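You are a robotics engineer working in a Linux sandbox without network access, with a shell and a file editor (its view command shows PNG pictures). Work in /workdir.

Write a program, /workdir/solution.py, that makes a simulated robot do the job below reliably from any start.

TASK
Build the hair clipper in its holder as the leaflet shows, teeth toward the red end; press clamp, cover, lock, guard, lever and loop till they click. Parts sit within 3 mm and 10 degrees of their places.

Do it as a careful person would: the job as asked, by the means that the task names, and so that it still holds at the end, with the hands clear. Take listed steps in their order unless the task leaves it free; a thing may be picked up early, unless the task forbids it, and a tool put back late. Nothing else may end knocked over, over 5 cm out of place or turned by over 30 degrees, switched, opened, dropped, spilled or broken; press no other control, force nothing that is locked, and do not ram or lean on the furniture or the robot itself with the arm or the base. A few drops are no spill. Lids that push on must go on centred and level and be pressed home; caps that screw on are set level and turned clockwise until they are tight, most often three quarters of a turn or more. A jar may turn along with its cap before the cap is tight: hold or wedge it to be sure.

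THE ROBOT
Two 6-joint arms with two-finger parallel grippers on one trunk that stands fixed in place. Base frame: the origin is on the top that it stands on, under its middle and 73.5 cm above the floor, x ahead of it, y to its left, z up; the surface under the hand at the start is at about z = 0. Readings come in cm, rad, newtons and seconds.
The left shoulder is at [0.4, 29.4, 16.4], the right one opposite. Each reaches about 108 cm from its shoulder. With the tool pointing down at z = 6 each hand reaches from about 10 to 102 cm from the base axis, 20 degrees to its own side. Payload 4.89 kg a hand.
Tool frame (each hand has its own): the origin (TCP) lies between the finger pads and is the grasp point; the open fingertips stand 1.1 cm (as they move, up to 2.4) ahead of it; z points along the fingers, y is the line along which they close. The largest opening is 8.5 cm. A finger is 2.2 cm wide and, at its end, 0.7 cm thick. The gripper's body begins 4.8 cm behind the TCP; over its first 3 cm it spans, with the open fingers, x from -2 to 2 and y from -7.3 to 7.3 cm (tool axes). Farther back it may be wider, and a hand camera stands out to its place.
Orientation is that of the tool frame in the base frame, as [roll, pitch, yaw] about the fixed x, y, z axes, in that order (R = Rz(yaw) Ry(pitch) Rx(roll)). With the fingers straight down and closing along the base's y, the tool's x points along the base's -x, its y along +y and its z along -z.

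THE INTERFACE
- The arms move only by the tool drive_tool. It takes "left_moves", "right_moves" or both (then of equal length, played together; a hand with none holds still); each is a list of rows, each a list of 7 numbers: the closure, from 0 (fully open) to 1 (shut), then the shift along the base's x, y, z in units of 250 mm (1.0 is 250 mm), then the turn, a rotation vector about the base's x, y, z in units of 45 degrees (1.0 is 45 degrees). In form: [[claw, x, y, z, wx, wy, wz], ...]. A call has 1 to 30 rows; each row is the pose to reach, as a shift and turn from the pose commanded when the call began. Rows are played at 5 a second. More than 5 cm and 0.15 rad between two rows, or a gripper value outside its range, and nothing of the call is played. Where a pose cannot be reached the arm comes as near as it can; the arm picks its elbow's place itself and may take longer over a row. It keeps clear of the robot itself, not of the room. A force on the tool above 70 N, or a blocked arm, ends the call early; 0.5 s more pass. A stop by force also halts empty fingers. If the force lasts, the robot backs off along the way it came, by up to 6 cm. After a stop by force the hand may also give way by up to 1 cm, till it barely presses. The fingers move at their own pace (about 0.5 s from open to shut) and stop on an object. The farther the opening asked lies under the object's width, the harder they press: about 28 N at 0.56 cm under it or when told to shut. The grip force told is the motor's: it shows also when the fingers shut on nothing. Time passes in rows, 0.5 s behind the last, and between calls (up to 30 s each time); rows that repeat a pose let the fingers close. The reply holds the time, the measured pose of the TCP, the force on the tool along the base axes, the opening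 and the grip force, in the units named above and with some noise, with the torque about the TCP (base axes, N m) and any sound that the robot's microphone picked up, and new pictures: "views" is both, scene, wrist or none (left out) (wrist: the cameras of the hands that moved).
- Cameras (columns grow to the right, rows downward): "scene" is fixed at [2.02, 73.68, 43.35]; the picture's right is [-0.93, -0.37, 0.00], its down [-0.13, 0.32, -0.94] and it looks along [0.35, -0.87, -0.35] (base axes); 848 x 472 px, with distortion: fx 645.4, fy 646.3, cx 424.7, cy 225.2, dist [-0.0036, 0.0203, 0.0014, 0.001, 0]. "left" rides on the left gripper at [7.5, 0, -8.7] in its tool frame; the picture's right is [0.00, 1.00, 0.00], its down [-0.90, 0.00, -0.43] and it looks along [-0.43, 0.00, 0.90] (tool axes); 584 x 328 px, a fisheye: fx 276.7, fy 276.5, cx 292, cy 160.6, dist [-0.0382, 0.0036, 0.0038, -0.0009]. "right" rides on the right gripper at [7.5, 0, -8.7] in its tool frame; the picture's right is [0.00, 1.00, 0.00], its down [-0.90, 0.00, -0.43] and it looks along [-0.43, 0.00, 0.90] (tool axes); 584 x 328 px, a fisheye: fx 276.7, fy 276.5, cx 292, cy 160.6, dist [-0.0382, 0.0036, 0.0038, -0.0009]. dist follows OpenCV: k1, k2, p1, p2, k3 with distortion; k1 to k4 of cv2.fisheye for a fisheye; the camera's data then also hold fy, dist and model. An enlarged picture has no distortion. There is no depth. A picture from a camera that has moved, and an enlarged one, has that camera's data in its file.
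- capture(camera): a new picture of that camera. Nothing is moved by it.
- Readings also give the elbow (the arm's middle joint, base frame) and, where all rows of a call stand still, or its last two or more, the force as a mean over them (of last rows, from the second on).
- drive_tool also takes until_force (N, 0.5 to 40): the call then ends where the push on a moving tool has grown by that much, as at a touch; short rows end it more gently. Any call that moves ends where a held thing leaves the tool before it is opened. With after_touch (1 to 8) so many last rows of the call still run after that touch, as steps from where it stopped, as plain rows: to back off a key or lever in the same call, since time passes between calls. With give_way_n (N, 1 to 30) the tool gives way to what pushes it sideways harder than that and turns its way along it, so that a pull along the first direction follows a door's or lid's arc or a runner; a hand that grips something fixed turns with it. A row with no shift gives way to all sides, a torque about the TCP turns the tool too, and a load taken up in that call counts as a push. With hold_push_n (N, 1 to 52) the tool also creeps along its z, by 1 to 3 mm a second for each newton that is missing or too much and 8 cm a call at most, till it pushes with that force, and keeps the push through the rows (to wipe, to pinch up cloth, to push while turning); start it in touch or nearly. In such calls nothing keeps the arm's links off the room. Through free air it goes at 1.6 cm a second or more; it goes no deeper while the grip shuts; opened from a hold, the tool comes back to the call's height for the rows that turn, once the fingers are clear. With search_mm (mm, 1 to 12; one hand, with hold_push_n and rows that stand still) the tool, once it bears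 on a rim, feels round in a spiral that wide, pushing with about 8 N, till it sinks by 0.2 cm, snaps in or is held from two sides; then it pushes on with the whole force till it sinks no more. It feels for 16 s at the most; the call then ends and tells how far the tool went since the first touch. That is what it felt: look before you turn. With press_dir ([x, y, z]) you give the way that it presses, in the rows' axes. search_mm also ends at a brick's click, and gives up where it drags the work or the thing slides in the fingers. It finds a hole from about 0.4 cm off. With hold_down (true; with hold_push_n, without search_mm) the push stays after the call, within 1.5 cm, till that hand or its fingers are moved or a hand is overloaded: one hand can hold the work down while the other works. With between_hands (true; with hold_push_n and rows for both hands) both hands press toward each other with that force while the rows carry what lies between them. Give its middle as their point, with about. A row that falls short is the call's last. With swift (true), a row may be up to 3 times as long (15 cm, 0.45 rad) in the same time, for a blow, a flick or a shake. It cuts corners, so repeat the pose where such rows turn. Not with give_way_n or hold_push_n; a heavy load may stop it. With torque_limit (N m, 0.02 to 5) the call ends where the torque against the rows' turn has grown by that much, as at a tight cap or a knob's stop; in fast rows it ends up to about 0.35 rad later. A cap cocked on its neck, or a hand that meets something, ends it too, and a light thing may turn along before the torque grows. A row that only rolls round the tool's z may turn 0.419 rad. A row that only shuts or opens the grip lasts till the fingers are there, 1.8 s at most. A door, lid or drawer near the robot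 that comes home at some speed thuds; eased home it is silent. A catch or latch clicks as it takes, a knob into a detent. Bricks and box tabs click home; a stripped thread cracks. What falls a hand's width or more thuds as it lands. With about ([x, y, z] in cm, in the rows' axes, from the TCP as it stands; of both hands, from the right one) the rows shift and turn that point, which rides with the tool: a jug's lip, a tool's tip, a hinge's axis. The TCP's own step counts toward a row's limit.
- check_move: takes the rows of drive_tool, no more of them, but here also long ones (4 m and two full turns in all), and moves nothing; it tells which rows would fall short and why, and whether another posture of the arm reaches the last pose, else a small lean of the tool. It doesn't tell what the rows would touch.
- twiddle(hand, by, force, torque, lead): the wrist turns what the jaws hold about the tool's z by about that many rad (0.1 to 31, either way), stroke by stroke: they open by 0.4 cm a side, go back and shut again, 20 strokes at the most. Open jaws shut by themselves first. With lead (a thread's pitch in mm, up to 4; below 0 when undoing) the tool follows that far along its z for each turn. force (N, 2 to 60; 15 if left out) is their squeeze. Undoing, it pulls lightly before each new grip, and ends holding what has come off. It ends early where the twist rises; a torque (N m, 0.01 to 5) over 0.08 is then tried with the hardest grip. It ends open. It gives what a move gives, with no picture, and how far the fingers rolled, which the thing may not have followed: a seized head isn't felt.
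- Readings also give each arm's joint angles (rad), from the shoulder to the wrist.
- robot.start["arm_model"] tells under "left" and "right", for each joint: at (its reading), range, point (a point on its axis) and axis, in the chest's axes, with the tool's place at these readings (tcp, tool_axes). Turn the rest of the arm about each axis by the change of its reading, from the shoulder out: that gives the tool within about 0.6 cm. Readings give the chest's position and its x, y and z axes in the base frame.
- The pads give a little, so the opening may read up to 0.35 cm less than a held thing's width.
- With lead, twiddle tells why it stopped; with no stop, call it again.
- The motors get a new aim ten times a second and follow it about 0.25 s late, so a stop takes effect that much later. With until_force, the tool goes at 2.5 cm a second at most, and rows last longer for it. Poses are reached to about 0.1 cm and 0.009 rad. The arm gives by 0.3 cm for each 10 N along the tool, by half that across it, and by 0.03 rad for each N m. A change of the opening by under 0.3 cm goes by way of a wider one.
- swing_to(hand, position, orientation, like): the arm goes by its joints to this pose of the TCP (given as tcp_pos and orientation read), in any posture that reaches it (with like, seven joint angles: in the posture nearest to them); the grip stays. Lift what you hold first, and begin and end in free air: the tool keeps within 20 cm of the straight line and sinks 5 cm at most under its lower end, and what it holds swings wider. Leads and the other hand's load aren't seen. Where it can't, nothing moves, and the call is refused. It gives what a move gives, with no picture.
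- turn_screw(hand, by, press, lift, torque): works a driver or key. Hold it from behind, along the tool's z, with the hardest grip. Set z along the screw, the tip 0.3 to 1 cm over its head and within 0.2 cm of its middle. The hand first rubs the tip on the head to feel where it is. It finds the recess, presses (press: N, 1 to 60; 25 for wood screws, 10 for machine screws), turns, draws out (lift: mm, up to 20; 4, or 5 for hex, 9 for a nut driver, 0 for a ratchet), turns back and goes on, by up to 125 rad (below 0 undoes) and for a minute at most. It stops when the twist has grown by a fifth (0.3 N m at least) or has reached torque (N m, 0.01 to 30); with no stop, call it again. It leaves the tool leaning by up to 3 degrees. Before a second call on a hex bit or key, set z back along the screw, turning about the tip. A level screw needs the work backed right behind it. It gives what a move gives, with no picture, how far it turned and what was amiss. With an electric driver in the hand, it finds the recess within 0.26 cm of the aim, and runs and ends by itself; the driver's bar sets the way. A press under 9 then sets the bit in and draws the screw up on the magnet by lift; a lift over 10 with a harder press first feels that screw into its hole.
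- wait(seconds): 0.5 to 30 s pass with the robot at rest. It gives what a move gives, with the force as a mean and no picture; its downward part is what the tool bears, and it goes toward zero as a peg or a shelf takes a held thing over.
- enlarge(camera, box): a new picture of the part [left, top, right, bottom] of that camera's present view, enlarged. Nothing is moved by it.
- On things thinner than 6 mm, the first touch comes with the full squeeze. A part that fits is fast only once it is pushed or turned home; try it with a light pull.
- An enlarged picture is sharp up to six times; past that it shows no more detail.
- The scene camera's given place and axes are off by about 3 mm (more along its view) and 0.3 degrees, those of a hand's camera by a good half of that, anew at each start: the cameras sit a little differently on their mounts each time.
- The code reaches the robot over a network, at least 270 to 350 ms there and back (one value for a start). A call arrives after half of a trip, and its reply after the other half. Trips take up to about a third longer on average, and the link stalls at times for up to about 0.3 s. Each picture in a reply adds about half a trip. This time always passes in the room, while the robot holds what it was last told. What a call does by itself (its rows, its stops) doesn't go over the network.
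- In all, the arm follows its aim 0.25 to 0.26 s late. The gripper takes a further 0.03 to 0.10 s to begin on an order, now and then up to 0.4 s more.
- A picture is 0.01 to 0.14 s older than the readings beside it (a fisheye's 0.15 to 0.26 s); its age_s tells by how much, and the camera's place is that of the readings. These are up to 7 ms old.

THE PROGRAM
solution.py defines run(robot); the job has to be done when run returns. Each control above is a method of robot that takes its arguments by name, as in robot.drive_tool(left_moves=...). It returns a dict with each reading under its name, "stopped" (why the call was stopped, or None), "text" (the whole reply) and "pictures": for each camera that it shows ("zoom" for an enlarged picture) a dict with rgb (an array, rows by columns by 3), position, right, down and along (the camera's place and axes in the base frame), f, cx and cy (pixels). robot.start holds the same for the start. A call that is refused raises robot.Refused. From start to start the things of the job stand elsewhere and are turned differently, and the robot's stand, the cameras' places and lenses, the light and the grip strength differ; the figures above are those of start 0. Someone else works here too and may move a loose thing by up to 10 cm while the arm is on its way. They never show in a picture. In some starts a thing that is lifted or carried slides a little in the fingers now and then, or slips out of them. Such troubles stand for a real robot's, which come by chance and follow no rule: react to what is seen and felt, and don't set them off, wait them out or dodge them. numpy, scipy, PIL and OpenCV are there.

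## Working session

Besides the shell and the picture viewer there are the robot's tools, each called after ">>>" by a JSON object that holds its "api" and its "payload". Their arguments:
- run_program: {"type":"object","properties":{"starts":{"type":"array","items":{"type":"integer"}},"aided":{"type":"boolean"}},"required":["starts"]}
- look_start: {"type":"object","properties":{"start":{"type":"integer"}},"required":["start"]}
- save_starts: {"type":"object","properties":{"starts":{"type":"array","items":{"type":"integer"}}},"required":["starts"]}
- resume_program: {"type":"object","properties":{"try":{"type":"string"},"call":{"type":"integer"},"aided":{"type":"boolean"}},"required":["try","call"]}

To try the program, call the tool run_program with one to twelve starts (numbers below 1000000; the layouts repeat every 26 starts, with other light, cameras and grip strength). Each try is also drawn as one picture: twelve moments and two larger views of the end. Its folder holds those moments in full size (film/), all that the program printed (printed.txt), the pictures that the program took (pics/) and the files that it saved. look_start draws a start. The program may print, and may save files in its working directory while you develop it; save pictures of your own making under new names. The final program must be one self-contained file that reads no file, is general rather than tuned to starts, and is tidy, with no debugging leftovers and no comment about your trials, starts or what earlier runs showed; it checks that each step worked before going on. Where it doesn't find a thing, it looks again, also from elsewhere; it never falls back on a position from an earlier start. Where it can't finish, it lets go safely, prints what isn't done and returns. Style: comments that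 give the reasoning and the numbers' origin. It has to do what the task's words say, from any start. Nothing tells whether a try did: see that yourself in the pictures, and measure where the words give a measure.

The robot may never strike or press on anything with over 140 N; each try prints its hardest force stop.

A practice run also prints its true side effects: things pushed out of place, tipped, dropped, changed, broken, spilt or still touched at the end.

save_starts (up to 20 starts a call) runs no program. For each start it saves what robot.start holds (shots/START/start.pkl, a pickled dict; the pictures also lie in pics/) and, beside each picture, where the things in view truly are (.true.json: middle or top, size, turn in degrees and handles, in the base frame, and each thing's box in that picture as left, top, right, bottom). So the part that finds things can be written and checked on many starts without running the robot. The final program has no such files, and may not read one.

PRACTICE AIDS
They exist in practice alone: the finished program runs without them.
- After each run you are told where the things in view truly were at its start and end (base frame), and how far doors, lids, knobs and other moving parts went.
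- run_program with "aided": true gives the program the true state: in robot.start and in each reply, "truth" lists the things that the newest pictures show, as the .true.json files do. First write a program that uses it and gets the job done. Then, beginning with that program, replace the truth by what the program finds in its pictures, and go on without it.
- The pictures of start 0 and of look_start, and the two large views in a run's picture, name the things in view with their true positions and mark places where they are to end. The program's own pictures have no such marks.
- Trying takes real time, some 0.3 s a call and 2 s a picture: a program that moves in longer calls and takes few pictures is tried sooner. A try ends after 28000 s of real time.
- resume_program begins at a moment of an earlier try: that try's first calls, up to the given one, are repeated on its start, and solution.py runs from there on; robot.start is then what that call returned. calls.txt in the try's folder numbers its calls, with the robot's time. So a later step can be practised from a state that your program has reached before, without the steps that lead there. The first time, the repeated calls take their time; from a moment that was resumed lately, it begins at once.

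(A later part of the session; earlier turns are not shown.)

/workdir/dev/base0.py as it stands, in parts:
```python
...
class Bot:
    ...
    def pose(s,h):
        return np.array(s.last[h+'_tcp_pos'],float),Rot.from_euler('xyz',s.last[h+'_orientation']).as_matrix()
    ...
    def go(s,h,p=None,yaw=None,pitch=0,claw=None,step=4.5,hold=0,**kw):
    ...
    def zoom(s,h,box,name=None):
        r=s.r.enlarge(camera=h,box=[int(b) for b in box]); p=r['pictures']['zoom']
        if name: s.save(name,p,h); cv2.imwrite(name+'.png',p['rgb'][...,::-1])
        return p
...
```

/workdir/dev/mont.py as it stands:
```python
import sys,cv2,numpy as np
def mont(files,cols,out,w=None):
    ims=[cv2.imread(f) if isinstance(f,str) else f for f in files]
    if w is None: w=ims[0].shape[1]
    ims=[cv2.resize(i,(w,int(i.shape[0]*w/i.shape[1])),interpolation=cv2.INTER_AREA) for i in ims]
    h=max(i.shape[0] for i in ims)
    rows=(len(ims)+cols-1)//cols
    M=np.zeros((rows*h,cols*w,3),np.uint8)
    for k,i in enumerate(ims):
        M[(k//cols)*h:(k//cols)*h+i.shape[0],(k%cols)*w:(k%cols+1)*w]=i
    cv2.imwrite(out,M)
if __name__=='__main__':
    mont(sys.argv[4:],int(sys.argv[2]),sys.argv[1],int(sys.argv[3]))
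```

View /workdir/v/a.png

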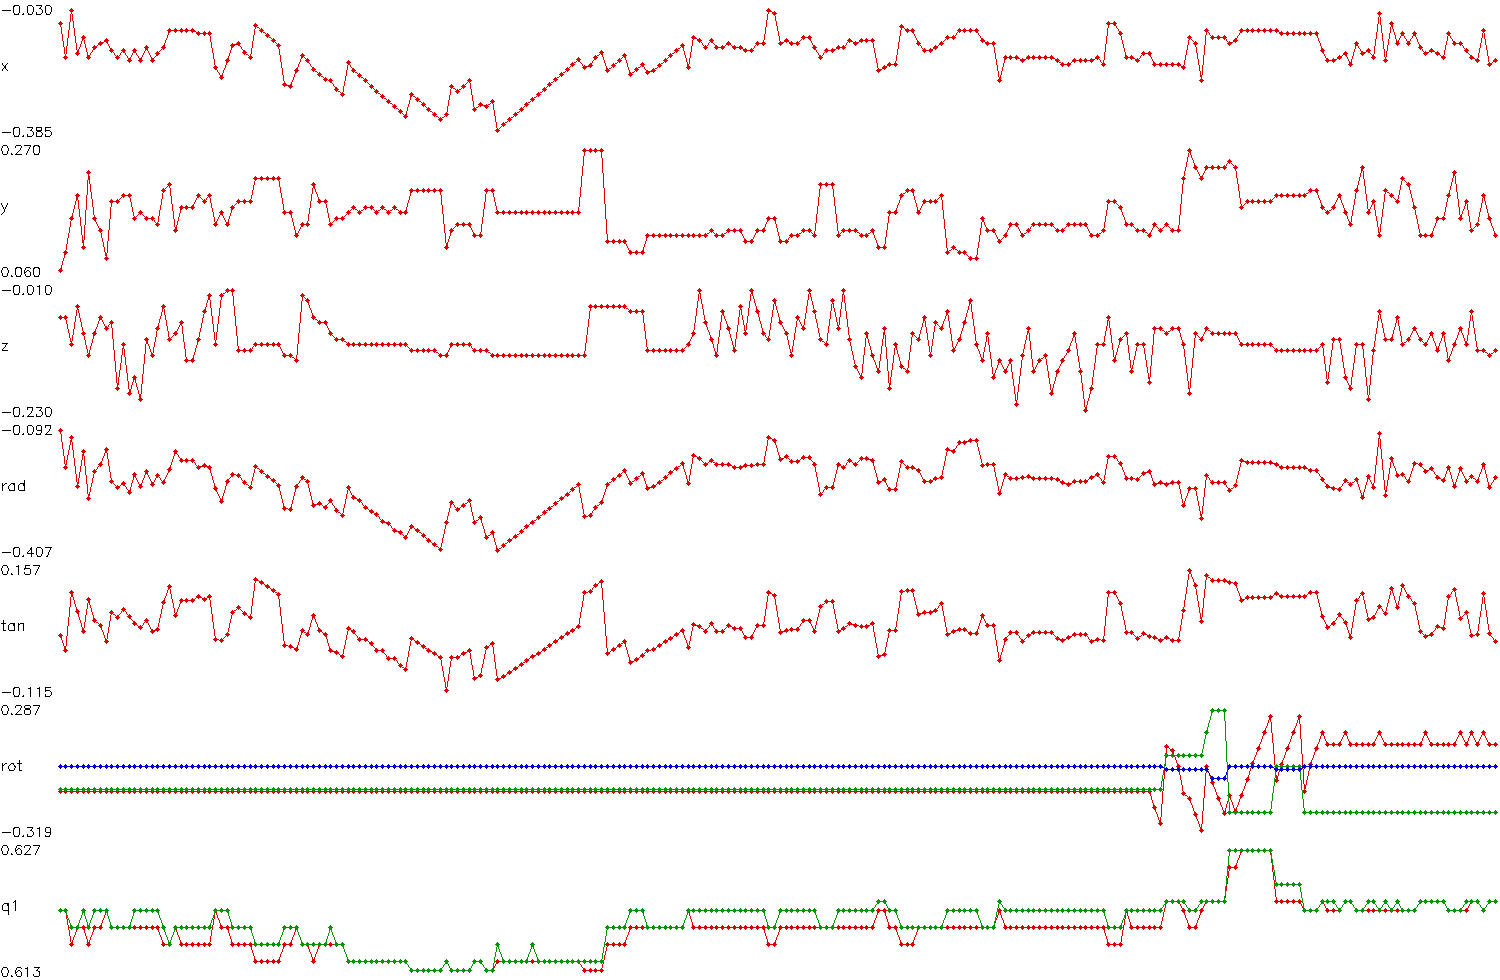

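```bash
cd /workdir; python3 - <<'E'
import pickle,numpy as np
np.set_printoptions(precision=3,suppress=True,linewidth=200)
L=pickle.load(open('runs/009_start0/L.pkl','rb'))
prev=None
for i,l in enumerate(L[:150]):
    if prev is None or np.abs(l[5]-prev).max()>0.015: print(i,l[0],l[1][:3],l[5],np.round(np.degrees(l[3])[[0,1,3,4,5,6]],2),l[4])
    prev=l[5]
E
```

```text
0 updown [0. 0. 1.] [35.02  4.89  9.  ] [ 35.52   7.1  123.19 130.29  90.01  35.52] [9.71, 38.2, 58.75]
1 updown [0. 0. 0.] [34.92  4.92  8.  ] [ 35.52   8.08 123.99 132.12  90.01  35.52] [10.36, 38.31, 58.39]
2 updown [0. 0. 1.] [35.06  4.98  8.95] [ 35.29   7.1  123.3  130.52  90.01  35.41] [9.67, 38.53, 58.73]
3 updown [0. 0. 0.] [34.93  5.02  8.02] [ 35.41   8.02 124.1  132.12  90.01  35.41] [10.21, 38.05, 58.27]
4 updown [0. 0. 1.] [34.98  4.93  8.97] [ 35.41   7.1  123.3  130.41  90.01  35.52] [9.78, 38.29, 58.62]
5 updown [0. 0. 0.] [34.92  5.06  7.93] [ 35.29   8.02 124.22 132.18  90.01  35.41] [10.37, 37.95, 58.33]
6 updown [0. 0. 1.] [34.95  4.98  8.97] [ 35.41   6.99 123.42 130.41  90.01  35.52] [9.87, 38.53, 58.7]
7 updown [0. 0. 0.] [34.96  4.96  8.  ] [ 35.41   8.08 123.99 132.12  90.01  35.52] [10.72, 38.14, 58.63]
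8 updown [0. 0. 1.] [34.97  4.91  8.98] [ 35.52   7.1  123.3  130.41  90.01  35.52] [9.79, 38.11, 58.45]
9 updown [0. 0. 0.] [34.94  5.01  7.99] [ 35.41   8.02 124.1  132.12  90.01  35.41] [10.33, 37.89, 58.6]
10 updown [0. 0. 1.] [34.92  5.01  8.87] [ 35.41   6.99 123.59 130.69  90.01  35.41] [9.94, 38.67, 58.7]
11 updown [0. 0. 0.] [34.94  5.02  7.95] [ 35.41   8.08 124.1  132.18  90.01  35.41] [10.52, 38.19, 58.31]
12 updown [0. 0. 1.] [34.91  5.02  8.86] [ 35.41   6.99 123.59 130.69  90.01  35.41] [9.89, 38.52, 58.56]
13 updown [0. 0. 0.] [34.94  4.98  7.89] [ 35.41   8.19 124.1  132.3   90.01  35.52] [10.46, 38.03, 58.57]
14 updown [0. 0. 1.] [34.91  4.99  8.85] [ 35.41   7.1  123.47 130.58  90.01  35.52] [10.05, 38.34, 58.65]
15 updown [0. 0. 0.] [34.95  4.98  7.96] [ 35.41   8.08 124.1  132.12  90.01  35.52] [10.59, 37.79, 58.5]
16 updown [0. 0. 1.] [34.91  4.98  8.93] [ 35.41   6.99 123.47 130.52  90.01  35.52] [9.73, 38.36, 58.67]
17 updown [0. 0. 0.] [34.93  4.97  7.98] [ 35.41   8.08 123.99 132.12  90.01  35.52] [10.35, 37.7, 58.43]
18 updown [0. 0. 1.] [34.95  5.03  9.02] [ 35.29   6.88 123.42 130.41  90.01  35.41] [9.83, 38.7, 58.72]
19 updown [0. 0. 0.] [35.    5.04  7.96] [ 35.29   8.08 124.1  132.12  90.01  35.29] [10.66, 37.92, 58.3]
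20 updown [0. 0. 1.] [35.    4.96  8.97] [ 35.41   7.1  123.3  130.41  90.01  35.41] [9.99, 38.28, 58.86]
21 updown [0. 0. 0.] [35.    5.    7.99] [ 35.29   8.08 123.99 132.12  90.01  35.41] [10.58, 38.12, 58.37]
22 updown [0. 0. 1.] [35.    5.    8.92] [ 35.29   7.1  123.47 130.58  90.01  35.41] [9.85, 38.43, 58.49]
23 updown [0. 0. 0.] [35.    5.    7.92] [ 35.29   8.08 123.99 132.18  90.01  35.41] [10.66, 37.72, 58.46]
24 updown [0. 0. 1.] [34.99  5.02  8.96] [ 35.29   6.99 123.42 130.52  90.01  35.41] [9.85, 38.51, 58.5]
25 updown [0. 0. 0.] [34.99  5.01  8.01] [ 35.29   8.08 123.99 132.01  90.01  35.41] [10.29, 38.06, 58.32]
26 updown [0. 0. 1.] [34.99  5.02  9.04] [ 35.29   6.88 123.42 130.29  90.01  35.41] [9.66, 38.51, 58.79]
27 updown [0. 0. 0.] [34.89  4.97  7.95] [ 35.52   8.08 124.1  132.12  90.01  35.52] [10.78, 38.21, 58.33]
28 updown [0. 0. 1.] [34.86  4.99  9.04] [ 35.41   6.88 123.42 130.29  90.01  35.52] [9.72, 38.65, 58.52]
29 updown [0. 0. 0.] [34.91  4.97  8.05] [ 35.41   8.02 123.99 132.01  90.01  35.52] [10.53, 37.84, 58.17]
30 x [0.015 0.    0.   ] [34.97  5.    8.05] [ 35.29   8.02 123.99 132.01  90.01  35.41] [10.53, 37.84, 58.17]
31 x [0.03 0.   0.  ] [34.99  5.01  7.94] [ 35.29   8.08 124.1  132.18  90.01  35.41] [10.4, 37.91, 58.66]
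34 x [0.075 0.    0.   ] [35.09  5.05  7.95] [ 35.18   8.08 123.99 132.18  90.01  35.29] [10.4, 37.91, 58.66]
39 x [0.15 0.   0.  ] [34.99  4.99  7.93] [ 35.29   8.08 124.1  132.18  90.01  35.41] [10.4, 37.91, 58.66]
41 x [0.18 0.   0.  ] [35.06  4.95  7.92] [ 35.41   8.31 123.87 132.18  90.01  35.41] [10.42, 37.73, 58.44]
42 x [0.195 0.    0.   ] [35.12  4.97  8.04] [ 35.29   8.19 123.82 132.01  90.01  35.29] [10.61, 37.89, 58.32]
44 x [0.225 0.    0.   ] [35.11  5.04  8.  ] [ 35.18   8.08 123.99 132.12  90.01  35.29] [10.66, 38.0, 58.52]
45 x [0.24 0.   0.  ] [35.11  5.01  7.99] [ 35.29   8.08 123.99 132.12  90.01  35.29] [10.66, 38.0, 58.52]
47 x [0.27 0.   0.  ] [35.12  4.97  7.97] [ 35.29   8.31 123.87 132.18  90.01  35.41] [10.62, 38.06, 58.3]
50 x [0.315 0.    0.   ] [35.22  4.99  7.95] [ 35.18   8.31 123.87 132.12  90.01  35.18] [10.62, 38.06, 58.3]
61 x [0.48 0.   0.  ] [35.29  5.03  7.94] [ 35.12   8.31 123.82 132.12  90.01  35.12] [10.62, 38.06, 58.3]
67 x [0.57 0.   0.  ] [35.32  4.93  7.93] [ 35.18   8.48 123.7  132.12  90.01  35.18] [10.64, 37.87, 58.12]
68 x [0.585 0.    0.   ] [35.42  4.96  7.95] [ 35.12   8.48 123.59 132.12  90.01  35.12] [10.64, 37.87, 58.12]
72 x [0.555 0.    0.   ] [35.32  4.95  7.94] [ 35.18   8.48 123.7  132.12  90.01  35.18] [10.64, 37.87, 58.12]
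74 x [0.525 0.    0.   ] [35.3   5.03  7.94] [ 35.12   8.31 123.82 132.18  90.01  35.12] [10.49, 37.74, 58.48]
76 x [0.495 0.    0.   ] [35.2   4.99  7.93] [ 35.18   8.31 123.87 132.18  90.01  35.29] [10.49, 37.74, 58.48]
91 x [0.27 0.   0.  ] [35.16  5.1   7.93] [ 35.12   8.19 123.99 132.18  90.01  35.18] [10.53, 37.74, 58.52]
92 x [0.255 0.    0.   ] [35.15  5.1   8.02] [ 35.12   8.08 123.99 132.01  90.01  35.18] [10.23, 38.18, 58.51]
95 x [0.21 0.   0.  ] [35.09  4.94  8.02] [ 35.29   8.19 123.87 132.01  90.01  35.41] [10.46, 37.96, 58.5]
99 x [0.15 0.   0.  ] [35.02  4.92  8.01] [ 35.41   8.08 123.87 132.01  90.01  35.52] [10.46, 37.96, 58.5]
102 x [0.105 0.    0.   ] [34.98  4.95  7.94] [ 35.41   8.08 123.99 132.18  90.01  35.41] [10.46, 37.96, 58.5]
109 x [0. 0. 0.] [34.89  4.95  7.95] [ 35.52   8.08 124.1  132.18  90.01  35.52] [10.19, 37.98, 58.4]
110 z [ 0.    0.   -0.07] [34.98  4.95  7.9 ] [ 35.41   8.19 124.1  132.3   90.01  35.52] [10.64, 37.7, 58.7]
112 z [ 0.    0.   -0.21] [34.95  4.95  7.78] [ 35.41   8.31 124.1  132.53  90.01  35.52] [10.51, 37.6, 58.78]
113 z [ 0.    0.   -0.28] [34.97  4.96  7.68] [ 35.41   8.42 124.22 132.58  90.01  35.52] [10.93, 37.92, 58.53]
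114 z [ 0.    0.   -0.35] [34.95  4.95  7.58] [ 35.41   8.48 124.27 132.81  90.01  35.52] [10.93, 37.92, 58.53]
116 z [ 0.    0.   -0.49] [34.96  4.96  7.49] [ 35.41   8.59 124.27 132.98  90.01  35.52] [10.46, 37.71, 58.23]
117 z [ 0.    0.   -0.56] [34.95  4.96  7.38] [ 35.41   8.82 124.39 133.1   90.01  35.52] [10.62, 37.6, 58.66]
119 z [ 0.   0.  -0.7] [34.94  4.94  7.27] [ 35.41   8.88 124.5  133.33  90.01  35.52] [10.91, 37.57, 58.21]
121 z [ 0.    0.   -0.84] [34.96  4.96  7.17] [ 35.41   9.   124.5  133.5   90.01  35.52] [11.01, 37.72, 58.43]
122 z [ 0.    0.   -0.91] [34.96  4.96  7.06] [ 35.41   9.11 124.62 133.73  90.01  35.52] [11.31, 37.6, 58.42]
123 z [ 0.    0.   -0.98] [35.06  4.98  6.98] [ 35.29   9.28 124.62 133.9   90.01  35.41] [11.04, 37.42, 58.11]
125 z [ 0.    0.   -1.12] [34.96  4.94  6.87] [ 35.41   9.28 124.68 134.07  90.01  35.52] [11.13, 37.46, 58.08]
126 z [ 0.    0.   -1.19] [34.97  4.94  6.78] [ 35.41   9.51 124.79 134.19  90.01  35.52] [11.39, 37.31, 58.11]
127 z [ 0.    0.   -1.26] [34.96  4.95  6.67] [ 35.41   9.63 124.79 134.42  90.01  35.52] [11.43, 37.02, 58.26]
129 z [ 0.   0.  -1.4] [34.98  4.96  6.58] [ 35.41   9.68 124.9  134.59  90.01  35.52] [11.43, 37.02, 58.26]
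131 z [ 0.    0.   -1.54] [34.95  4.95  6.47] [ 35.41   9.8  124.9  134.82  90.01  35.52] [11.75, 37.25, 58.19]
132 z [ 0.    0.   -1.61] [34.92  5.04  6.35] [ 35.41   9.8  125.19 134.99  90.01  35.41] [11.75, 37.25, 58.19]
133 z [ 0.    0.   -1.68] [34.94  5.04  6.27] [ 35.41   9.91 125.19 135.22  90.01  35.41] [11.62, 37.22, 58.41]
135 z [ 0.    0.   -1.82] [34.95  4.95  6.16] [ 35.41  10.2  125.08 135.28  90.01  35.52] [11.79, 37.17, 58.54]
137 z [ 0.    0.   -1.96] [34.97  4.96  6.  ] [ 35.41  10.43 125.19 135.62  90.01  35.52] [11.95, 36.73, 58.39]
138 z [ 0.    0.   -2.03] [34.96  4.96  5.88] [ 35.41  10.49 125.31 135.79  90.01  35.52] [11.95, 37.12, 58.08]
139 z [ 0.   0.  -2.1] [34.97  4.95  5.79] [ 35.41  10.6  125.31 135.91  90.01  35.52] [11.96, 36.59, 58.12]
141 z [ 0.    0.   -2.24] [34.97  4.96  5.69] [ 35.41  10.71 125.42 136.08  90.01  35.52] [11.91, 36.71, 58.06]
142 z [ 0.    0.   -2.31] [34.88  4.93  5.59] [ 35.52  10.77 125.48 136.31  90.01  35.58] [12.13, 36.66, 57.95]
144 z [ 0.    0.   -2.45] [34.9   4.99  5.42] [ 35.41  11.   125.59 136.59  90.01  35.52] [12.18, 36.79, 58.26]
146 z [ 0.    0.   -2.59] [35.01  5.02  5.32] [ 35.29  11.12 125.71 136.82  90.01  35.41] [12.13, 36.56, 58.08]
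147 z [ 0.    0.   -2.66] [35.    5.03  5.24] [ 35.29  11.17 125.71 136.99  90.01  35.41] [12.35, 36.68, 58.36]
149 z [ 0.   0.  -2.8] [34.96  4.99  5.16] [ 35.41  11.29 125.82 137.11  90.01  35.41] [12.35, 36.68, 58.36]
```

```bash
cd /workdir; cat dev/base0.py > solution.py; cat >> solution.py <<'E'
def run(robot):
    b=Bot(robot); h='left'
    b.go('right',[35,-35,35])
    b.go('left',[35,5,35]); b.go(h,[31.2,7.5,8],0,hold=3)
    p0,R0=b.pose(h); c=np.zeros(6); L=[]
    def mv(tag,d,n=1,pic=True,**kw):
        nonlocal c
        d=np.array(d,float); c=c+d
        b.last=robot.drive_tool(left_moves=[[0.]+list(d[:3]*k/n/25)+list(d[3:]*k/n/45) for k in list(range(1,n+1))+[n]],**kw)
        p,R=b.pose(h); e=np.r_[p-p0,np.degrees(Rot.from_matrix(R@R0.T).as_rotvec())]
        if pic: L.append((tag,c,e,b.zoom(h,[242,110,342,210]),p))
    for i in range(10):
        mv('updown',[0,0,1,0,0,0],pic=False); mv('updown',[0,0,-1,0,0,0])
    for s in (1,-1):
        for i in range(12): mv('x',[0.025*s,0,0,0,0,0])
    for s in (1,-1):
        for i in range(8): mv('yaw',[0,0,0,0,0,0.12*s])
    pickle.dump(L,open('L.pkl','wb'))
E
```

```text
(no output)
```

>>> {"api": "run_program", "payload": {"starts": [0]}}

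```text
start 0: the program ran to its end; ended at 109 s after 113 calls; force stops 0; side effects: none; picture: runs/010_start0/film.png
truly, at the start (base frame, cm): open clipper shell middle [52.5, 25.4, 1.7], turned -164.0 degrees; switch slider middle [35.3, 14.6, 0.9], turned -106.0 degrees; circuit board middle [21.4, -25.0, 2.0], turned -73.0 degrees; battery pack middle [26.3, -14.7, 1.0], turned 99.0 degrees; clipper motor middle [44.0, -10.0, 0.9], turned -25.0 degrees; drive block middle [18.1, -10.9, 0.5], turned -77.0 degrees; gold comb plate middle [23.1, -30.4, 1.5], turned -73.0 degrees; steel comb plate middle [25.1, -36.9, 1.6], turned -73.0 degrees; motor clamp middle [31.2, 7.5, 0.8], turned -18.0 degrees; clipper cover middle [41.1, -36.8, 1.0], turned -123.0 degrees; plate lock middle [29.5, -47.7, 0.5], turned -117.0 degrees; grey guard comb middle [45.3, -23.8, 0.9], turned 85.0 degrees; taper lever middle [33.1, 22.4, 0.6], turned -147.0 degrees; hanging loop middle [20.6, 19.3, 0.5], turned 55.0 degrees; clipper leaflet middle [60.9, -9.5, 13.3], turned -90.0 degrees; ribbed rest middle [23.4, -31.3, 0.7], turned -73.0 degrees
truly, at the end (base frame, cm): open clipper shell middle [52.5, 25.4, 1.7], turned -164.0 degrees; switch slider middle [35.3, 14.6, 0.9], turned -106.0 degrees; circuit board middle [21.4, -25.0, 2.0], turned -73.0 degrees; battery pack middle [26.3, -14.7, 1.0], turned 99.0 degrees; clipper motor middle [44.0, -10.0, 0.9], turned -25.0 degrees; drive block middle [18.1, -10.9, 0.5], turned -77.0 degrees; gold comb plate middle [23.1, -30.4, 1.5], turned -73.0 degrees; steel comb plate middle [25.1, -36.9, 1.6], turned -73.0 degrees; motor clamp middle [31.2, 7.5, 0.8], turned -18.0 degrees; clipper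 cover middle [41.1, -36.8, 1.0], turned -123.0 degrees; plate lock middle [29.5, -47.7, 0.5], turned -117.0 degrees; grey guard comb middle [45.3, -23.8, 0.9], turned 85.0 degrees; taper lever middle [33.1, 22.4, 0.6], turned -147.0 degrees; hanging loop middle [20.6, 19.3, 0.5], turned 55.0 degrees; clipper leaflet middle [60.9, -9.5, 13.3], turned -90.0 degrees; ribbed rest middle [23.4, -31.3, 0.7], turned -73.0 degrees
```

```bash
cd /workdir; python3 - <<'E'
import pickle,numpy as np,cv2
np.set_printoptions(precision=3,suppress=True,linewidth=200)
L=pickle.load(open('runs/010_start0/L.pkl','rb'))
ref=L[0][3]; o=None
for tag,c,e,pic,p in L:
    im=pic['rgb'].astype(float); m=np.clip((im[...,1]-im[...,2]-20)/30,0,1)
    M=cv2.moments(m); u,v=M['m10']/M['m00'],M['m01']/M['m00']; ang=0.5*np.degrees(np.arctan2(2*M['mu11'],M['mu20']-M['mu02']))
    def hit(cam):
        r=cam['along']+cam['right']*(u-pic['cx'])/pic['f']+cam['down']*(v-pic['cy'])/pic['f']; return cam['position']+r*(1.2-cam['position'][2])/r[2]
    a=hit(ref); bb=hit(pic)
    if o is None: o=a; e0=e; a0=ang; c0=pic['position']
    print(tag,'cmd',c[[0,5]],'read',(e-e0)[[0,1,2,5]].round(2),'cam',pic['position']-c0,'seen',(o-a)[:2],'%.2f'%(ang-a0),'world',(bb-o)[:2], 'area %.4f'%(np.sqrt(M['m00'])/100))
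E
```

```text
updown cmd [0. 0.] read [0. 0. 0. 0.] cam [0. 0. 0.] seen [0. 0.] 0.00 world [0. 0.] area 1.8695
updown cmd [0. 0.] read [-0.04  0.05  0.    0.  ] cam [-0.03  0.05  0.01] seen [-0.026  0.052] -0.01 world [-0.    -0.002] area 1.8673
updown cmd [0. 0.] read [-0.08  0.14  0.    0.  ] cam [-0.08  0.15  0.02] seen [-0.075  0.147] -0.08 world [0.003 0.007] area 1.8657
updown cmd [0. 0.] read [-0.01  0.06 -0.01  0.  ] cam [-0.03  0.05 -0.02] seen [-0.024  0.042] -0.01 world [-0.019  0.004] area 1.8710
updown cmd [0. 0.] read [-0.02  0.06 -0.06  0.  ] cam [-0.02  0.04 -0.04] seen [-0.029  0.033] -0.05 world [-0.014  0.003] area 1.8725
updown cmd [0. 0.] read [-0.05  0.14 -0.06  0.  ] cam [-0.05  0.16 -0.07] seen [-0.091  0.133] -0.10 world [0.007 0.022] area 1.8708
updown cmd [0. 0.] read [-0.03  0.05 -0.09  0.  ] cam [-0.02  0.05 -0.11] seen [-0.066  0.044] -0.03 world [-0.01   0.006] area 1.8787
updown cmd [0. 0.] read [-0.04  0.06  0.    0.  ] cam [-0.03  0.05  0.  ] seen [-0.031  0.045] -0.04 world [0.006 0.   ] area 1.8679
updown cmd [0. 0.] read [-0.02  0.05  0.01  0.  ] cam [-0.03  0.05  0.01] seen [-0.016  0.04 ] -0.04 world [-0.004  0.005] area 1.8682
updown cmd [0. 0.] read [ 0.03  0.14 -0.01  0.  ] cam [ 0.01  0.13 -0.05] seen [-0.011  0.127] -0.03 world [-0.007  0.001] area 1.8737
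x cmd [0.025 0.   ] read [ 0.03  0.14 -0.01  0.  ] cam [ 0.01  0.13 -0.04] seen [-0.007  0.125] -0.05 world [-0.005  0.002] area 1.8725
x cmd [0.05 0.  ] read [ 0.06  0.04 -0.04  0.  ] cam [ 0.06  0.05 -0.03] seen [0.028 0.034] -0.05 world [0.016 0.014] area 1.8732
x cmd [0.075 0.   ] read [ 0.06  0.04 -0.04  0.  ] cam [ 0.06  0.04 -0.03] seen [0.031 0.034] -0.04 world [0.015 0.006] area 1.8745
x cmd [0.1 0. ] read [ 0.06  0.04 -0.04  0.  ] cam [ 0.06  0.04 -0.03] seen [0.032 0.033] 0.01 world [0.012 0.005] area 1.8771
x cmd [0.125 0.   ] read [ 0.17  0.1  -0.03  0.  ] cam [ 0.14  0.06 -0.04] seen [0.125 0.068] 0.02 world [-0.007 -0.015] area 1.8791
x cmd [0.15 0.  ] read [ 0.16  0.09 -0.03  0.  ] cam [ 0.14  0.06 -0.04] seen [0.124 0.069] 0.03 world [-0.005 -0.014] area 1.8796
x cmd [0.175 0.   ] read [ 0.16  0.09 -0.03  0.  ] cam [ 0.14  0.06 -0.04] seen [0.122 0.068] 0.00 world [-0.004 -0.015] area 1.8784
x cmd [0.2 0. ] read [ 0.16  0.09 -0.03  0.  ] cam [ 0.14  0.06 -0.04] seen [0.122 0.069] -0.01 world [-0.004 -0.014] area 1.8767
x cmd [0.225 0.   ] read [ 0.16  0.09 -0.03  0.  ] cam [ 0.14  0.06 -0.04] seen [0.123 0.069] 0.02 world [-0.004 -0.014] area 1.8796
x cmd [0.25 0.  ] read [ 0.16  0.09 -0.03  0.  ] cam [ 0.14  0.06 -0.04] seen [0.123 0.068] 0.03 world [-0.006 -0.015] area 1.8796
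x cmd [0.275 0.   ] read [0.22 0.11 0.02 0.  ] cam [0.19 0.08 0.01] seen [0.203 0.091] 0.07 world [-0.012 -0.016] area 1.8782
x cmd [0.3 0. ] read [0.22 0.11 0.02 0.  ] cam [0.19 0.08 0.01] seen [0.204 0.09 ] 0.06 world [-0.012 -0.017] area 1.8775
x cmd [0.275 0.   ] read [0.22 0.11 0.02 0.  ] cam [0.19 0.08 0.01] seen [0.202 0.089] -0.00 world [-0.011 -0.016] area 1.8744
x cmd [0.25 0.  ] read [ 0.22  0.11 -0.03  0.  ] cam [ 0.19  0.09 -0.05] seen [0.183 0.086] 0.02 world [-0.013 -0.001] area 1.8811
x cmd [0.225 0.   ] read [ 0.22  0.11 -0.03  0.  ] cam [ 0.19  0.09 -0.05] seen [0.182 0.087] 0.04 world [-0.013 -0.001] area 1.8824
x cmd [0.2 0. ] read [ 0.18  0.2  -0.03  0.  ] cam [ 0.17  0.2  -0.04] seen [0.145 0.177] -0.01 world [0.003 0.021] area 1.8788
x cmd [0.175 0.   ] read [ 0.18  0.19 -0.03  0.  ] cam [ 0.17  0.2  -0.04] seen [0.142 0.176] -0.06 world [0.006 0.021] area 1.8766
x cmd [0.15 0.  ] read [ 0.1   0.07 -0.03  0.  ] cam [ 0.11  0.04 -0.04] seen [0.088 0.049] -0.01 world [-0.001 -0.011] area 1.8769
x cmd [0.125 0.   ] read [ 0.07  0.16 -0.04  0.  ] cam [ 0.08  0.13 -0.06] seen [0.052 0.14 ] -0.05 world [-0.    -0.015] area 1.8764
x cmd [0.1 0. ] read [ 0.07  0.09 -0.04  0.  ] cam [ 0.05  0.07 -0.06] seen [0.023 0.062] -0.03 world [-0.004  0.003] area 1.8748
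x cmd [0.075 0.   ] read [ 0.07  0.09 -0.04  0.  ] cam [ 0.05  0.07 -0.06] seen [0.021 0.061] -0.07 world [-0.002  0.006] area 1.8719
x cmd [0.05 0.  ] read [ 0.07  0.09 -0.04  0.  ] cam [ 0.05  0.07 -0.06] seen [0.022 0.061] -0.05 world [-0.003  0.005] area 1.8732
x cmd [0.025 0.   ] read [0.06 0.08 0.07 0.  ] cam [0.04 0.04 0.06] seen [0.071 0.062] 0.02 world [-0.002 -0.022] area 1.8665
x cmd [0. 0.] read [-0.01  0.05  0.06  0.  ] cam [-0.01  0.02  0.06] seen [0.017 0.038] 0.02 world [ 0.003 -0.02 ] area 1.8671
yaw cmd [0.   0.12] read [-0.01  0.05  0.05  0.  ] cam [-0.01  0.04  0.03] seen [0.013 0.038] -0.02 world [-0.009 -0.001] area 1.8654
yaw cmd [0.   0.24] read [-0.01  0.05  0.05  0.  ] cam [-0.01  0.04  0.02] seen [0.011 0.038] -0.05 world [-0.011 -0.002] area 1.8624
yaw cmd [0.   0.36] read [-0.01  0.05  0.05  0.  ] cam [-0.01  0.04  0.02] seen [0.01  0.038] -0.06 world [-0.012 -0.002] area 1.8610
yaw cmd [0.   0.48] read [ 0.    0.05 -0.04  0.57] cam [-0.02 -0.04 -0.08] seen [-0.036  0.039] 0.45 world [-0.025 -0.016] area 1.8763
yaw cmd [0.  0.6] read [ 0.    0.05 -0.04  0.46] cam [-0.02 -0.04 -0.08] seen [-0.039  0.04 ] 0.44 world [-0.023 -0.017] area 1.8747
yaw cmd [0.   0.72] read [ 0.    0.05 -0.04  0.46] cam [-0.02 -0.04 -0.08] seen [-0.039  0.039] 0.45 world [-0.023 -0.016] area 1.8762
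yaw cmd [0.   0.84] read [ 0.    0.05 -0.04  0.46] cam [-0.02 -0.04 -0.08] seen [-0.039  0.04 ] 0.45 world [-0.022 -0.017] area 1.8754
yaw cmd [0.   0.96] read [ 0.    0.05 -0.04  1.03] cam [ 0.02 -0.08 -0.06] seen [-0.036  0.042] 0.97 world [0.026 0.01 ] area 1.8787
yaw cmd [0.   0.84] read [ 0.    0.05 -0.04  0.97] cam [ 0.02 -0.08 -0.06] seen [-0.037  0.04 ] 0.96 world [0.027 0.012] area 1.8784
yaw cmd [0.   0.72] read [ 0.    0.05 -0.04  0.46] cam [ 0.01 -0.03 -0.07] seen [-0.041  0.038] 0.42 world [ 0.014 -0.005] area 1.8737
yaw cmd [0.  0.6] read [ 0.    0.05 -0.04  0.46] cam [ 0.01 -0.03 -0.07] seen [-0.038  0.038] 0.46 world [ 0.012 -0.005] area 1.8773
yaw cmd [0.   0.48] read [ 0.    0.05 -0.04  0.46] cam [ 0.01 -0.03 -0.07] seen [-0.038  0.038] 0.46 world [ 0.011 -0.005] area 1.8772
yaw cmd [0.   0.36] read [ 0.    0.05 -0.04  0.46] cam [ 0.01 -0.03 -0.07] seen [-0.037  0.037] 0.46 world [ 0.011 -0.004] area 1.8762
yaw cmd [0.   0.24] read [ 0.    0.05 -0.05 -0.01] cam [-0.01  0.04 -0.05] seen [-0.035  0.034] -0.01 world [ 0.003 -0.003] area 1.8780
yaw cmd [0.   0.12] read [ 0.    0.05 -0.04 -0.01] cam [-0.01  0.04 -0.05] seen [-0.039  0.034] -0.07 world [ 0.005 -0.001] area 1.8757
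yaw cmd [0. 0.] read [ 0.    0.05 -0.04 -0.01] cam [-0.01  0.04 -0.05] seen [-0.038  0.033] -0.08 world [ 0.006 -0.002] area 1.8730
```

```bash
cd /workdir; mkdir -p src; cat > src/10_geom.py <<'E'
# ---------------------------------------------------------------- poses

def pose(x=0.0, y=0.0, z=0.0, yaw=0.0):
    """4x4 pose of an upright thing; cm and degrees."""
    T = np.eye(4)
    c, s = np.cos(np.radians(yaw)), np.sin(np.radians(yaw))
    T[:2, :2] = [[c, -s], [s, c]]
    T[:3, 3] = x, y, z
    return T


def twist(v):
    """4x4 pose from a shift (cm) and a rotation vector (rad)."""
    T = np.eye(4)
    T[:3, :3] = Rotation.from_rotvec(v[3:]).as_matrix()
    T[:3, 3] = v[:3]
    return T


def untwist(T):
    return np.r_[T[:3, 3], Rotation.from_matrix(T[:3, :3]).as_rotvec()]


def inv(T):
    return np.linalg.inv(T)


def apply(T, points):
    return np.asarray(points, float) @ T[:3, :3].T + T[:3, 3]


def yaw_of(T):
    return np.degrees(np.arctan2(T[1, 0] - T[0, 1], T[0, 0] + T[1, 1]))


def tilt_of(T):
    return np.degrees(np.arccos(np.clip(T[2, 2], -1, 1)))


def wrap(angle, period=360.0):
    return (angle + period / 2) % period - period / 2


def unit(v):
    return v / (np.linalg.norm(v, axis=-1, keepdims=True) + 1e-12)


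# ---------------------------------------------------------------- shapes

CREASE, OUTLINE, MARK = 0, 1, 2


class Shape:
    """A thing as the cameras see it: edges to look for, and convex solids that hide them.

    An edge lies between two faces and may be rounded. A CREASE shows whenever one of
    its faces does, an OUTLINE only where the surface turns away, a MARK lies in a face.
    """

    def __init__(self, spacing):
        self.spacing = spacing
        self.edges = []
        self.solids = []
        self.corners = []

    def edge(self, a, b, n1, n2, radius=0.0, kind=CREASE):
        self.edges.append(np.r_[a, b, n1, n2, radius, kind])

    def prism(self, outline, z0, z1, radius=0.0, smooth=False, frame=None, edges="top side foot", solid=True):
        """The counter-clockwise outline drawn out from z0 to z1, its edges rounded by radius."""
        M = np.eye(3) if frame is None else np.array(frame, float).T
        P = np.array(outline, float)
        along = unit(np.roll(P, -1, 0) - P)
        out = np.c_[along[:, 1], -along[:, 0]]
        before = np.roll(out, 1, 0)
        core = P - radius * (out + before) / (1 + (out * before).sum(1))[:, None]
        up = M[:, 2]
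        for i in range(len(P)):
            a, b, n = core[i], core[(i + 1) % len(P)], M @ np.r_[out[i], 0]
            if "top" in edges:
                self.edge(M @ np.r_[a, z1 - radius], M @ np.r_[b, z1 - radius], n, up, radius)
            if "foot" in edges:
                self.edge(M @ np.r_[a, z0 + radius], M @ np.r_[b, z0 + radius], n, -up, radius)
            if "side" in edges:
                self.edge(M @ np.r_[a, z0 + radius], M @ np.r_[a, z1 - radius], n, M @ np.r_[before[i], 0],
                          radius, OUTLINE if smooth else CREASE)
        if solid:
            normals = np.vstack([np.c_[out, np.zeros(len(P))], [0, 0, 1], [0, 0, -1]])
            self.solids.append((normals @ M.T, np.r_[(out * P).sum(1), z1, -z0] - 0.45 * radius - 0.01))
            self.corners.append(np.vstack([np.c_[P, np.full(len(P), z)] for z in (z0, z1)]) @ M.T)

    def box(self, x0, x1, y0, y1, z0, z1, radius=0.0, **options):
        (x0, x1), (y0, y1) = sorted((x0, x1)), sorted((y0, y1))
        self.prism([(x0, y0), (x1, y0), (x1, y1), (x0, y1)], z0, z1, radius, **options)

    def rod(self, x, y, r, z0, z1, radius=0.0, **options):
        self.prism(circle(x, y, r), z0, z1, radius, smooth=True, **options)

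    def mark(self, points, normal=(0, 0, 1), closed=True):
        P = np.array(points, float)
        for i in range(len(P) - (not closed)):
            self.edge(P[i], P[(i + 1) % len(P)], normal, normal, 0.0, MARK)

    def hole(self, x, y, r, z, normal=(0, 0, 1)):
        self.mark(np.c_[circle(x, y, r), np.full(20, z)], normal)

    def finish(self, samples=None):
        """Spread points along the edges."""
        E = np.array(self.edges)
        if samples is None:
            count = np.maximum(1, np.round(np.linalg.norm(E[:, 3:6] - E[:, :3], axis=1) / self.spacing)).astype(int)
            samples = np.repeat(np.arange(len(E)), count), np.concatenate([(np.arange(n) + 0.5) / n for n in count])
        self.samples = samples
        E = E[samples[0]]
        self.points = E[:, :3] + (E[:, 3:6] - E[:, :3]) * samples[1][:, None]
        self.tangents = unit(E[:, 3:6] - E[:, :3])
        self.n1, self.n2, self.radius, self.kind = E[:, 6:9], E[:, 9:12], E[:, 12], E[:, 13]
        self.hull = np.vstack(self.corners)
        self.middle = (self.hull.min(0) + self.hull.max(0)) / 2
        self.reach = np.linalg.norm(self.hull - self.middle, axis=1).max()
        return self

    def hides(self, points, eye):
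        """Which points (own frame) have one of the solids between them and the eye."""
        ray = eye - points
        start = points + 0.03 * unit(ray)
        hidden = np.zeros(len(points), bool)
        for normals, offsets in self.solids:
            room, speed = offsets - start @ normals.T, ray @ normals.T
            t = room / np.where(np.abs(speed) < 1e-9, 1e-9, speed)
            enter = np.where(speed <= -1e-9, t, 0).max(1)
            leave = np.where(speed > -1e-9, t, 1).min(1)
            hidden |= np.maximum(enter, 0) < leave
        return hidden

    def facing(self, eye):
        """The points as an eye (own frame) sees them on the rounded edges, and which of them face it."""
        view = unit(eye - self.points)
        front1, front2 = (self.n1 * view).sum(1) > 0.02, (self.n2 * view).sum(1) > 0.02
        between = unit(self.n1 + self.n2)
        grazing = unit(np.cross(self.tangents, view))
        grazing *= np.sign((grazing * between).sum(1))[:, None]
        outline = front1 != front2
        points = self.points + self.radius[:, None] * np.where(outline[:, None], grazing, between)
        return points, outline | (front1 & front2 & (self.kind != OUTLINE)), outline


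def circle(x, y, r, n=20):
    a = np.arange(n) * 2 * np.pi / n
    r = r / np.cos(np.pi / n)
    return np.c_[x + r * np.cos(a), y + r * np.sin(a)]


ALONG_X = [(0, 1, 0), (0, 0, 1), (1, 0, 0)]     # outline in (y, z), drawn out along x
ALONG_Y = [(0, 0, 1), (1, 0, 0), (0, 1, 0)]     # outline in (z, x), drawn out along y


E
cat > dev/eng.py <<'E'
import numpy as np, cv2, pickle, glob, sys, time
from scipy.spatial.transform import Rotation
from scipy.optimize import least_squares
np.set_printoptions(precision=3,suppress=True,linewidth=200)
exec(open('/workdir/src/10_geom.py').read())
sys.path.insert(0,'/workdir/dev')
from mont import mont
class V:
    def __init__(s,f,C=None):
        p=pickle.load(open(f,'rb')) if isinstance(f,str) else f
        s.name=f if isinstance(f,str) else ''; s.p=p; s.rgb=p['rgb']; s.f=p['f']; s.c=np.array([p['cx'],p['cy']])
        G=np.eye(4); U,_,W=np.linalg.svd(np.c_[p['right'],p['down'],p['along']]); G[:3,:3]=U@W; G[:3,3]=p['position']; s.G=G; s.T=G@(np.eye(4) if C is None else C)
        s.img=cv2.GaussianBlur(s.rgb.astype(np.float32),(0,0),0.8)
    def proj(s,P,T=None):
        Q=apply(inv(s.T if T is None else T),P); return s.c+s.f*Q[...,:2]/Q[...,2:]
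    def back(s,uv,z):
        r=np.c_[(np.atleast_2d(uv)-s.c)/s.f,np.ones(len(np.atleast_2d(uv)))]@s.T[:3,:3].T; o=s.T[:3,3]
        return o+r*((z-o[2])/r[:,2])[:,None]
def ortho(v,T,xr,yr,z,ppc=100,grid=0.5):
    xs=np.arange(xr[0],xr[1],1/ppc); ys=np.arange(yr[1],yr[0],-1/ppc); X,Y=np.meshgrid(xs,ys)
    uv=v.proj(apply(T,np.stack([X,Y,np.full_like(X,z)],-1))).astype(np.float32)
    im=cv2.remap(v.rgb[...,::-1].copy(),uv[...,0],uv[...,1],cv2.INTER_CUBIC)
    o=im.copy()
    if grid:
        for x in np.arange(np.ceil(xr[0]/grid)*grid,xr[1],grid):
            u=int(round((x-xr[0])*ppc)); cv2.line(o,(u,0),(u,9999),(0,255,0) if abs(x-round(x))<1e-6 else (200,200,0),1)
            if abs(x-round(x))<1e-6: cv2.putText(im,'%d'%round(x),(u+2,12),0,.45,(0,255,255));cv2.putText(o,'%d'%round(x),(u+2,12),0,.45,(0,255,255))
        for y in np.arange(np.ceil(yr[0]/grid)*grid,yr[1],grid):
            u=int(round((yr[1]-y)*ppc)); cv2.line(o,(0,u),(9999,u),(0,255,0) if abs(y-round(y))<1e-6 else (200,200,0),1)
            if abs(y-round(y))<1e-6: cv2.putText(im,'%d'%round(y),(2,u-2),0,.45,(0,255,255));cv2.putText(o,'%d'%round(y),(2,u-2),0,.45,(0,255,255))
    return cv2.addWeighted(im,.7,o,.3,0)
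def tri(obs):
    A=np.zeros((3,3));b=np.zeros(3)
    for v,uv in obs:
        r=unit(v.T[:3,:3]@np.r_[(np.array(uv)-v.c)/v.f,1]); M=np.eye(3)-np.outer(r,r); A+=M; b+=M@v.T[:3,3]
    return np.linalg.solve(A,b)
def visible(m,T,v,Tc=None,others=()):
    Tc=v.T if Tc is None else Tc
    eye=apply(inv(T),Tc[:3,3]); P,ok,outl=m.facing(eye); i=np.flatnonzero(ok); i=i[~m.hides(P[i],eye)]
    W=apply(T,P[i])
    for m2,T2 in others:
        k=~m2.hides(apply(inv(T2),W),apply(inv(T2),Tc[:3,3])); i=i[k]; W=W[k]
    uv=v.proj(W,Tc); t=v.proj(apply(T,P[i]+0.01*m.tangents[i]),Tc)-uv; n=unit(np.c_[-t[:,1],t[:,0]])
    k=(uv>3).all(1)&(uv<np.array(v.rgb.shape[1::-1])-4).all(1)
    return i[k],uv[k],n[k]
def search(v,uv,n,rng,sig):
    s=np.arange(-rng-1,rng+1.01,0.5); t=np.c_[n[:,1],-n[:,0]]; pr=0
    for d in(-1.5,0,1.5):
        Q=(uv[:,None]+n[:,None]*s[None,:,None]+t[:,None]*d).astype(np.float32)
        pr=pr+cv2.remap(v.img,Q[...,0],Q[...,1],cv2.INTER_LINEAR,borderMode=cv2.BORDER_REPLICATE)/3
    g=np.linalg.norm(pr[:,2:]-pr[:,:-2],axis=2); s=s[1:-1]
    pk=(g[:,1:-1]>=g[:,:-2])&(g[:,1:-1]>g[:,2:]); sc=pk*g[:,1:-1]*np.exp(-.5*(s[1:-1]/sig)**2)
    j=sc.argmax(1)+1; r=np.arange(len(j)); a,b,c=g[r,j-1],g[r,j],g[r,j+1]
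    off=s[j]+0.25*(a-c)/np.minimum(a-2*b+c,-1e-6)
    return off,np.where(sc.max(1)>0,b,0)
def overlay(m,T,v,scale=1,Tc=None,others=(),im=None):
    if im is None: im=cv2.resize(v.rgb[...,::-1],None,fx=scale,fy=scale,interpolation=cv2.INTER_CUBIC)
    i,uv,n=visible(m,T,v,Tc,others)
    for p in uv: cv2.circle(im,tuple(np.round(((p+.5)*scale-.5)*16).astype(int).tolist()),14,(255,0,255),-1,cv2.LINE_AA,4)
    return im
def bundle(items,par,free,camfree=True,ranges=(12,8,5,3,3),verbose=True):
    """items: list of (builder(par)->Shape, posefun(par)->T, views, camkey). par: dict; camera corrections par[camkey+str(i)]"""
    par=dict(par)
    Cof=lambda p,k: twist(np.array([p.get(k+str(i),0) for i in range(6)]))
    for rng in ranges:
        obs=[]
        for b,pf,vs,ck in items:
            m=b(par).finish(); o=[]
            for v in vs:
                i,uv,n=visible(m,pf(par),v,v.G@Cof(par,ck))
                if len(i)==0: continue
                off,g=search(v,uv,n,rng,rng*.7); k=g>2.0
                o.append((v,i[k],(uv+n*off[:,None])[k],n[k],(g/(g+6))[k]))
            obs.append((m.samples,o))
        def res(x):
            p=dict(par); p.update(zip(free,x)); R=[]
            for (b,pf,vs,ck),(smp,o) in zip(items,obs):
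                m=b(p).finish(smp); T=pf(p)
                for v,i,q,n,w in o:
                    Tc=v.G@Cof(p,ck); P,_,_=m.facing(apply(inv(T),Tc[:3,3]))
                    R.append(((v.proj(apply(T,P[i]),Tc)-q)*n).sum(1)*w)
            return np.r_[np.concatenate(R),(x-x0)*2]
        x0=np.array([par.get(k,0.) for k in free],float)
        s=least_squares(res,x0,loss='cauchy',f_scale=max(.7,rng/5),diff_step=None,x_scale='jac',max_nfev=12)
        par.update(zip(free,s.x))
        if verbose: print('rng',rng,'med',np.median(np.abs(s.fun)).round(3),len(s.fun))
    return par
E
python3 - <<'E'
import sys;sys.path.insert(0,'dev')
from eng import *
# given camera mount vs tool, across yaws
for f in sorted(glob.glob('runs/007_start0/holder_*.pkl')):
    v=V(f); d=v.p['readings']; h='right'; Tt=np.eye(4); Tt[:3,:3]=Rotation.from_euler('xyz',d[h+'_orientation']).as_matrix(); Tt[:3,3]=d[h+'_tcp_pos']
    X=inv(Tt)@v.G; print(f[-16:],X[:3,3],X[:3,2].round(4),X[:3,0].round(4))
v=V('runs/007_start0/holder_0_0.pkl'); v2=V('runs/007_start0/holder_90_42.pkl')
print(v.back([[77,217],[508,217],[508,385],[77,385]],1.0))
print('screw',tri([(v,(96,238)),(v2,(954-584,72))]),tri([(v,(96,363)),(v2,(787-584,72))]))
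print('corner',tri([(v,(77,217)),(v2,(988-584,41))]))
print('red',tri([(v,(122,269)),(v2,(911-584,151))]), 'bed',tri([(v,(126,242)),(v2,(945-584,140))]))
E
```

```text
older_-30_35.pkl [ 7.386 -0.126 -8.726] [-0.43  -0.001  0.903] [-0.     1.     0.001]
older_-90_25.pkl [ 7.334 -0.006 -8.733] [-0.43  -0.001  0.903] [-0.001  1.     0.001]
older_-90_42.pkl [ 7.335  0.035 -8.711] [-0.43  -0.001  0.903] [0.001 1.    0.001]
0/holder_0_0.pkl [ 7.49  -0.158 -8.75 ] [-0.429  0.001  0.903] [-0.     1.    -0.001]
/holder_0_25.pkl [ 7.5   -0.135 -8.758] [-0.429 -0.001  0.903] [0.001 1.    0.001]
/holder_0_42.pkl [ 7.512 -0.198 -8.703] [-0.429 -0.     0.903] [-0.  1.  0.]
older_180_10.pkl [ 7.532  0.166 -8.728] [-0.431 -0.001  0.902] [0.    1.    0.001]
older_180_25.pkl [ 7.522  0.159 -8.747] [-0.43   0.001  0.903] [ 0.001  1.    -0.001]
holder_45_35.pkl [ 7.608 -0.135 -8.752] [-0.43   0.     0.903] [-0.001  1.    -0.001]
holder_90_25.pkl [ 7.656 -0.028 -8.749] [-0.43   0.001  0.903] [ 0.001  1.    -0.001]
holder_90_42.pkl [ 7.654 -0.006 -8.775] [-0.43  -0.     0.903] [-0.001  1.    -0.   ]
[[ 30.496 -20.985   1.   ]
 [ 30.442   2.076   1.   ]
 [ 39.437   2.074   1.   ]
 [ 39.465 -20.952   1.   ]]
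screw [ 31.576 -19.987   0.95 ] [ 38.266 -19.969   0.916]
corner [ 30.376 -21.101   0.723]
red [ 33.342 -17.839   3.448] bed [ 31.936 -17.893   2.622]
```

```bash
cd /workdir; cat > dev/fit_holder.py <<'E'
import sys;sys.path.insert(0,'dev')
from eng import *
vs=[V(f) for f in sorted(glob.glob('runs/007_start0/holder*.pkl'))]
def holder(p):
    m=Shape(0.3)
    m.box(-p['L'],p['L'],-p['W'],p['W'],0,p['h0'],p['r0'])
    m.box(p['b0'],p['b1'],-p['bw'],p['bw'],p['h0']-0.1,p['h1'],p['r0'],edges='top side')
    m.box(p['r_0'],p['r_1'],-p['rw'],p['rw'],p['h1']-.1,p['rh'],p['r1'],edges='top side')
    m.box(p['e0'],p['e1'],-p['ew'],p['ew'],p['h1']-.1,p['eh'],p['r1'],edges='top side')
    for s in(1,-1):
        m.box(p['s0'],p['s1'],s*p['sy0'],s*p['sy1'],p['h1']-.1,p['sh'],p['r1'],edges='top side')
        m.box(p['t0'],p['t1'],s*p['ty0'],s*p['ty1'],p['h1']-.1,p['sh'],p['r1'],edges='top side')
        for x in(1,-1): m.rod(x*p['sx'],s*p['sy'],p['sr'],p['h0']-.05,p['sz'],0.02,edges='top')
    return m
v=vs[[i for i,v in enumerate(vs) if v.name.endswith('holder_0_0.pkl')][0]]
T=pose(34.96,-9.46,0,-90)
def q(uv,z): return apply(inv(T),v.back(uv,z))[:,:2]
print(q([[126,242],[477,361]],2.6),q([[122,269],[140,334],[465,278],[480,325],[163,240],[190,253],[336,240],[364,253]],3.3))
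par=dict(x=34.96,y=-9.46,yaw=-90,L=11.55,W=4.52,h0=0.8,r0=.08,b0=-9.1,b1=8.5,bw=3,h1=2.6,r_0=7.6,r_1=8.4,rw=1.6,rh=3.4,r1=.08,e0=-9.05,e1=-8.35,ew=1.15,eh=3.2,s0=5.1,s1=6.4,sy0=2.35,sy1=2.95,t0=-3.4,t1=-2.05,ty0=2.35,ty1=2.95,sh=3.3,sx=10.5,sy=3.35,sr=.4,sz=.95)
pf=lambda p:pose(p['x'],p['y'],0,p['yaw'])
free=[k for k in par if k not in('r0','r1')]+['R%d'%i for i in range(6)]
par=bundle([(holder,pf,vs,'R')],par,free,ranges=(14,10,6,4,3))
par=bundle([(holder,pf,vs,'R')],par,free+['r0','r1'],ranges=(3,3))
print({k:round(float(x),3) for k,x in par.items()}); pickle.dump(par,open('dev/holder.par','wb'))
C=twist(np.array([par['R%d'%i] for i in range(6)]))
m=holder(par).finish()
mont([overlay(m,pf(par),v,1,v.G@C) for v in vs if any(k in v.name for k in('r0_0_38','r2_90_38','r_90_42'))],3,'v/a.png')
E
time python3 dev/fit_holder.py
```

```text
[[ 8.435 -2.969]
 [-9.327  3.017]] [[ 8.422 -1.566]
 [ 7.526  1.633]
 [-8.494 -1.155]
 [-9.236  1.163]
 [ 6.408 -3.   ]
 [ 5.077 -2.362]
 [-2.121 -3.019]
 [-3.504 -2.38 ]]
rng 14 med 0.604 9364
rng 10 med 0.399 9138
rng 6 med 0.341 9006
rng 4 med 0.312 8901
rng 3 med 0.3 8810
rng 3 med 0.299 8801
rng 3 med 0.301 8962
{'x': 35.007, 'y': -9.658, 'yaw': -89.931, 'L': 11.473, 'W': 4.477, 'h0': 1.154, 'r0': 0.093, 'b0': -9.176, 'b1': 8.368, 'bw': 2.972, 'h1': 2.95, 'r_0': 7.481, 'r_1': 8.268, 'rw': 1.574, 'rh': 3.851, 'r1': 0.032, 'e0': -9.062, 'e1': -8.383, 'ew': 1.162, 'eh': 3.642, 's0': 4.869, 's1': 6.303, 'sy0': 2.447, 'sy1': 3.018, 't0': -3.512, 't1': -2.096, 'ty0': 2.445, 'ty1': 3.046, 'sh': 3.225, 'sx': 10.401, 'sy': 3.3, 'sr': 0.4, 'sz': 1.326, 'R0': -0.076, 'R1': -0.012, 'R2': 0.078, 'R3': -0.002, 'R4': -0.004, 'R5': 0.002}
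real	0m28.088s
user	0m32.368s
sys	0m0.199s
```

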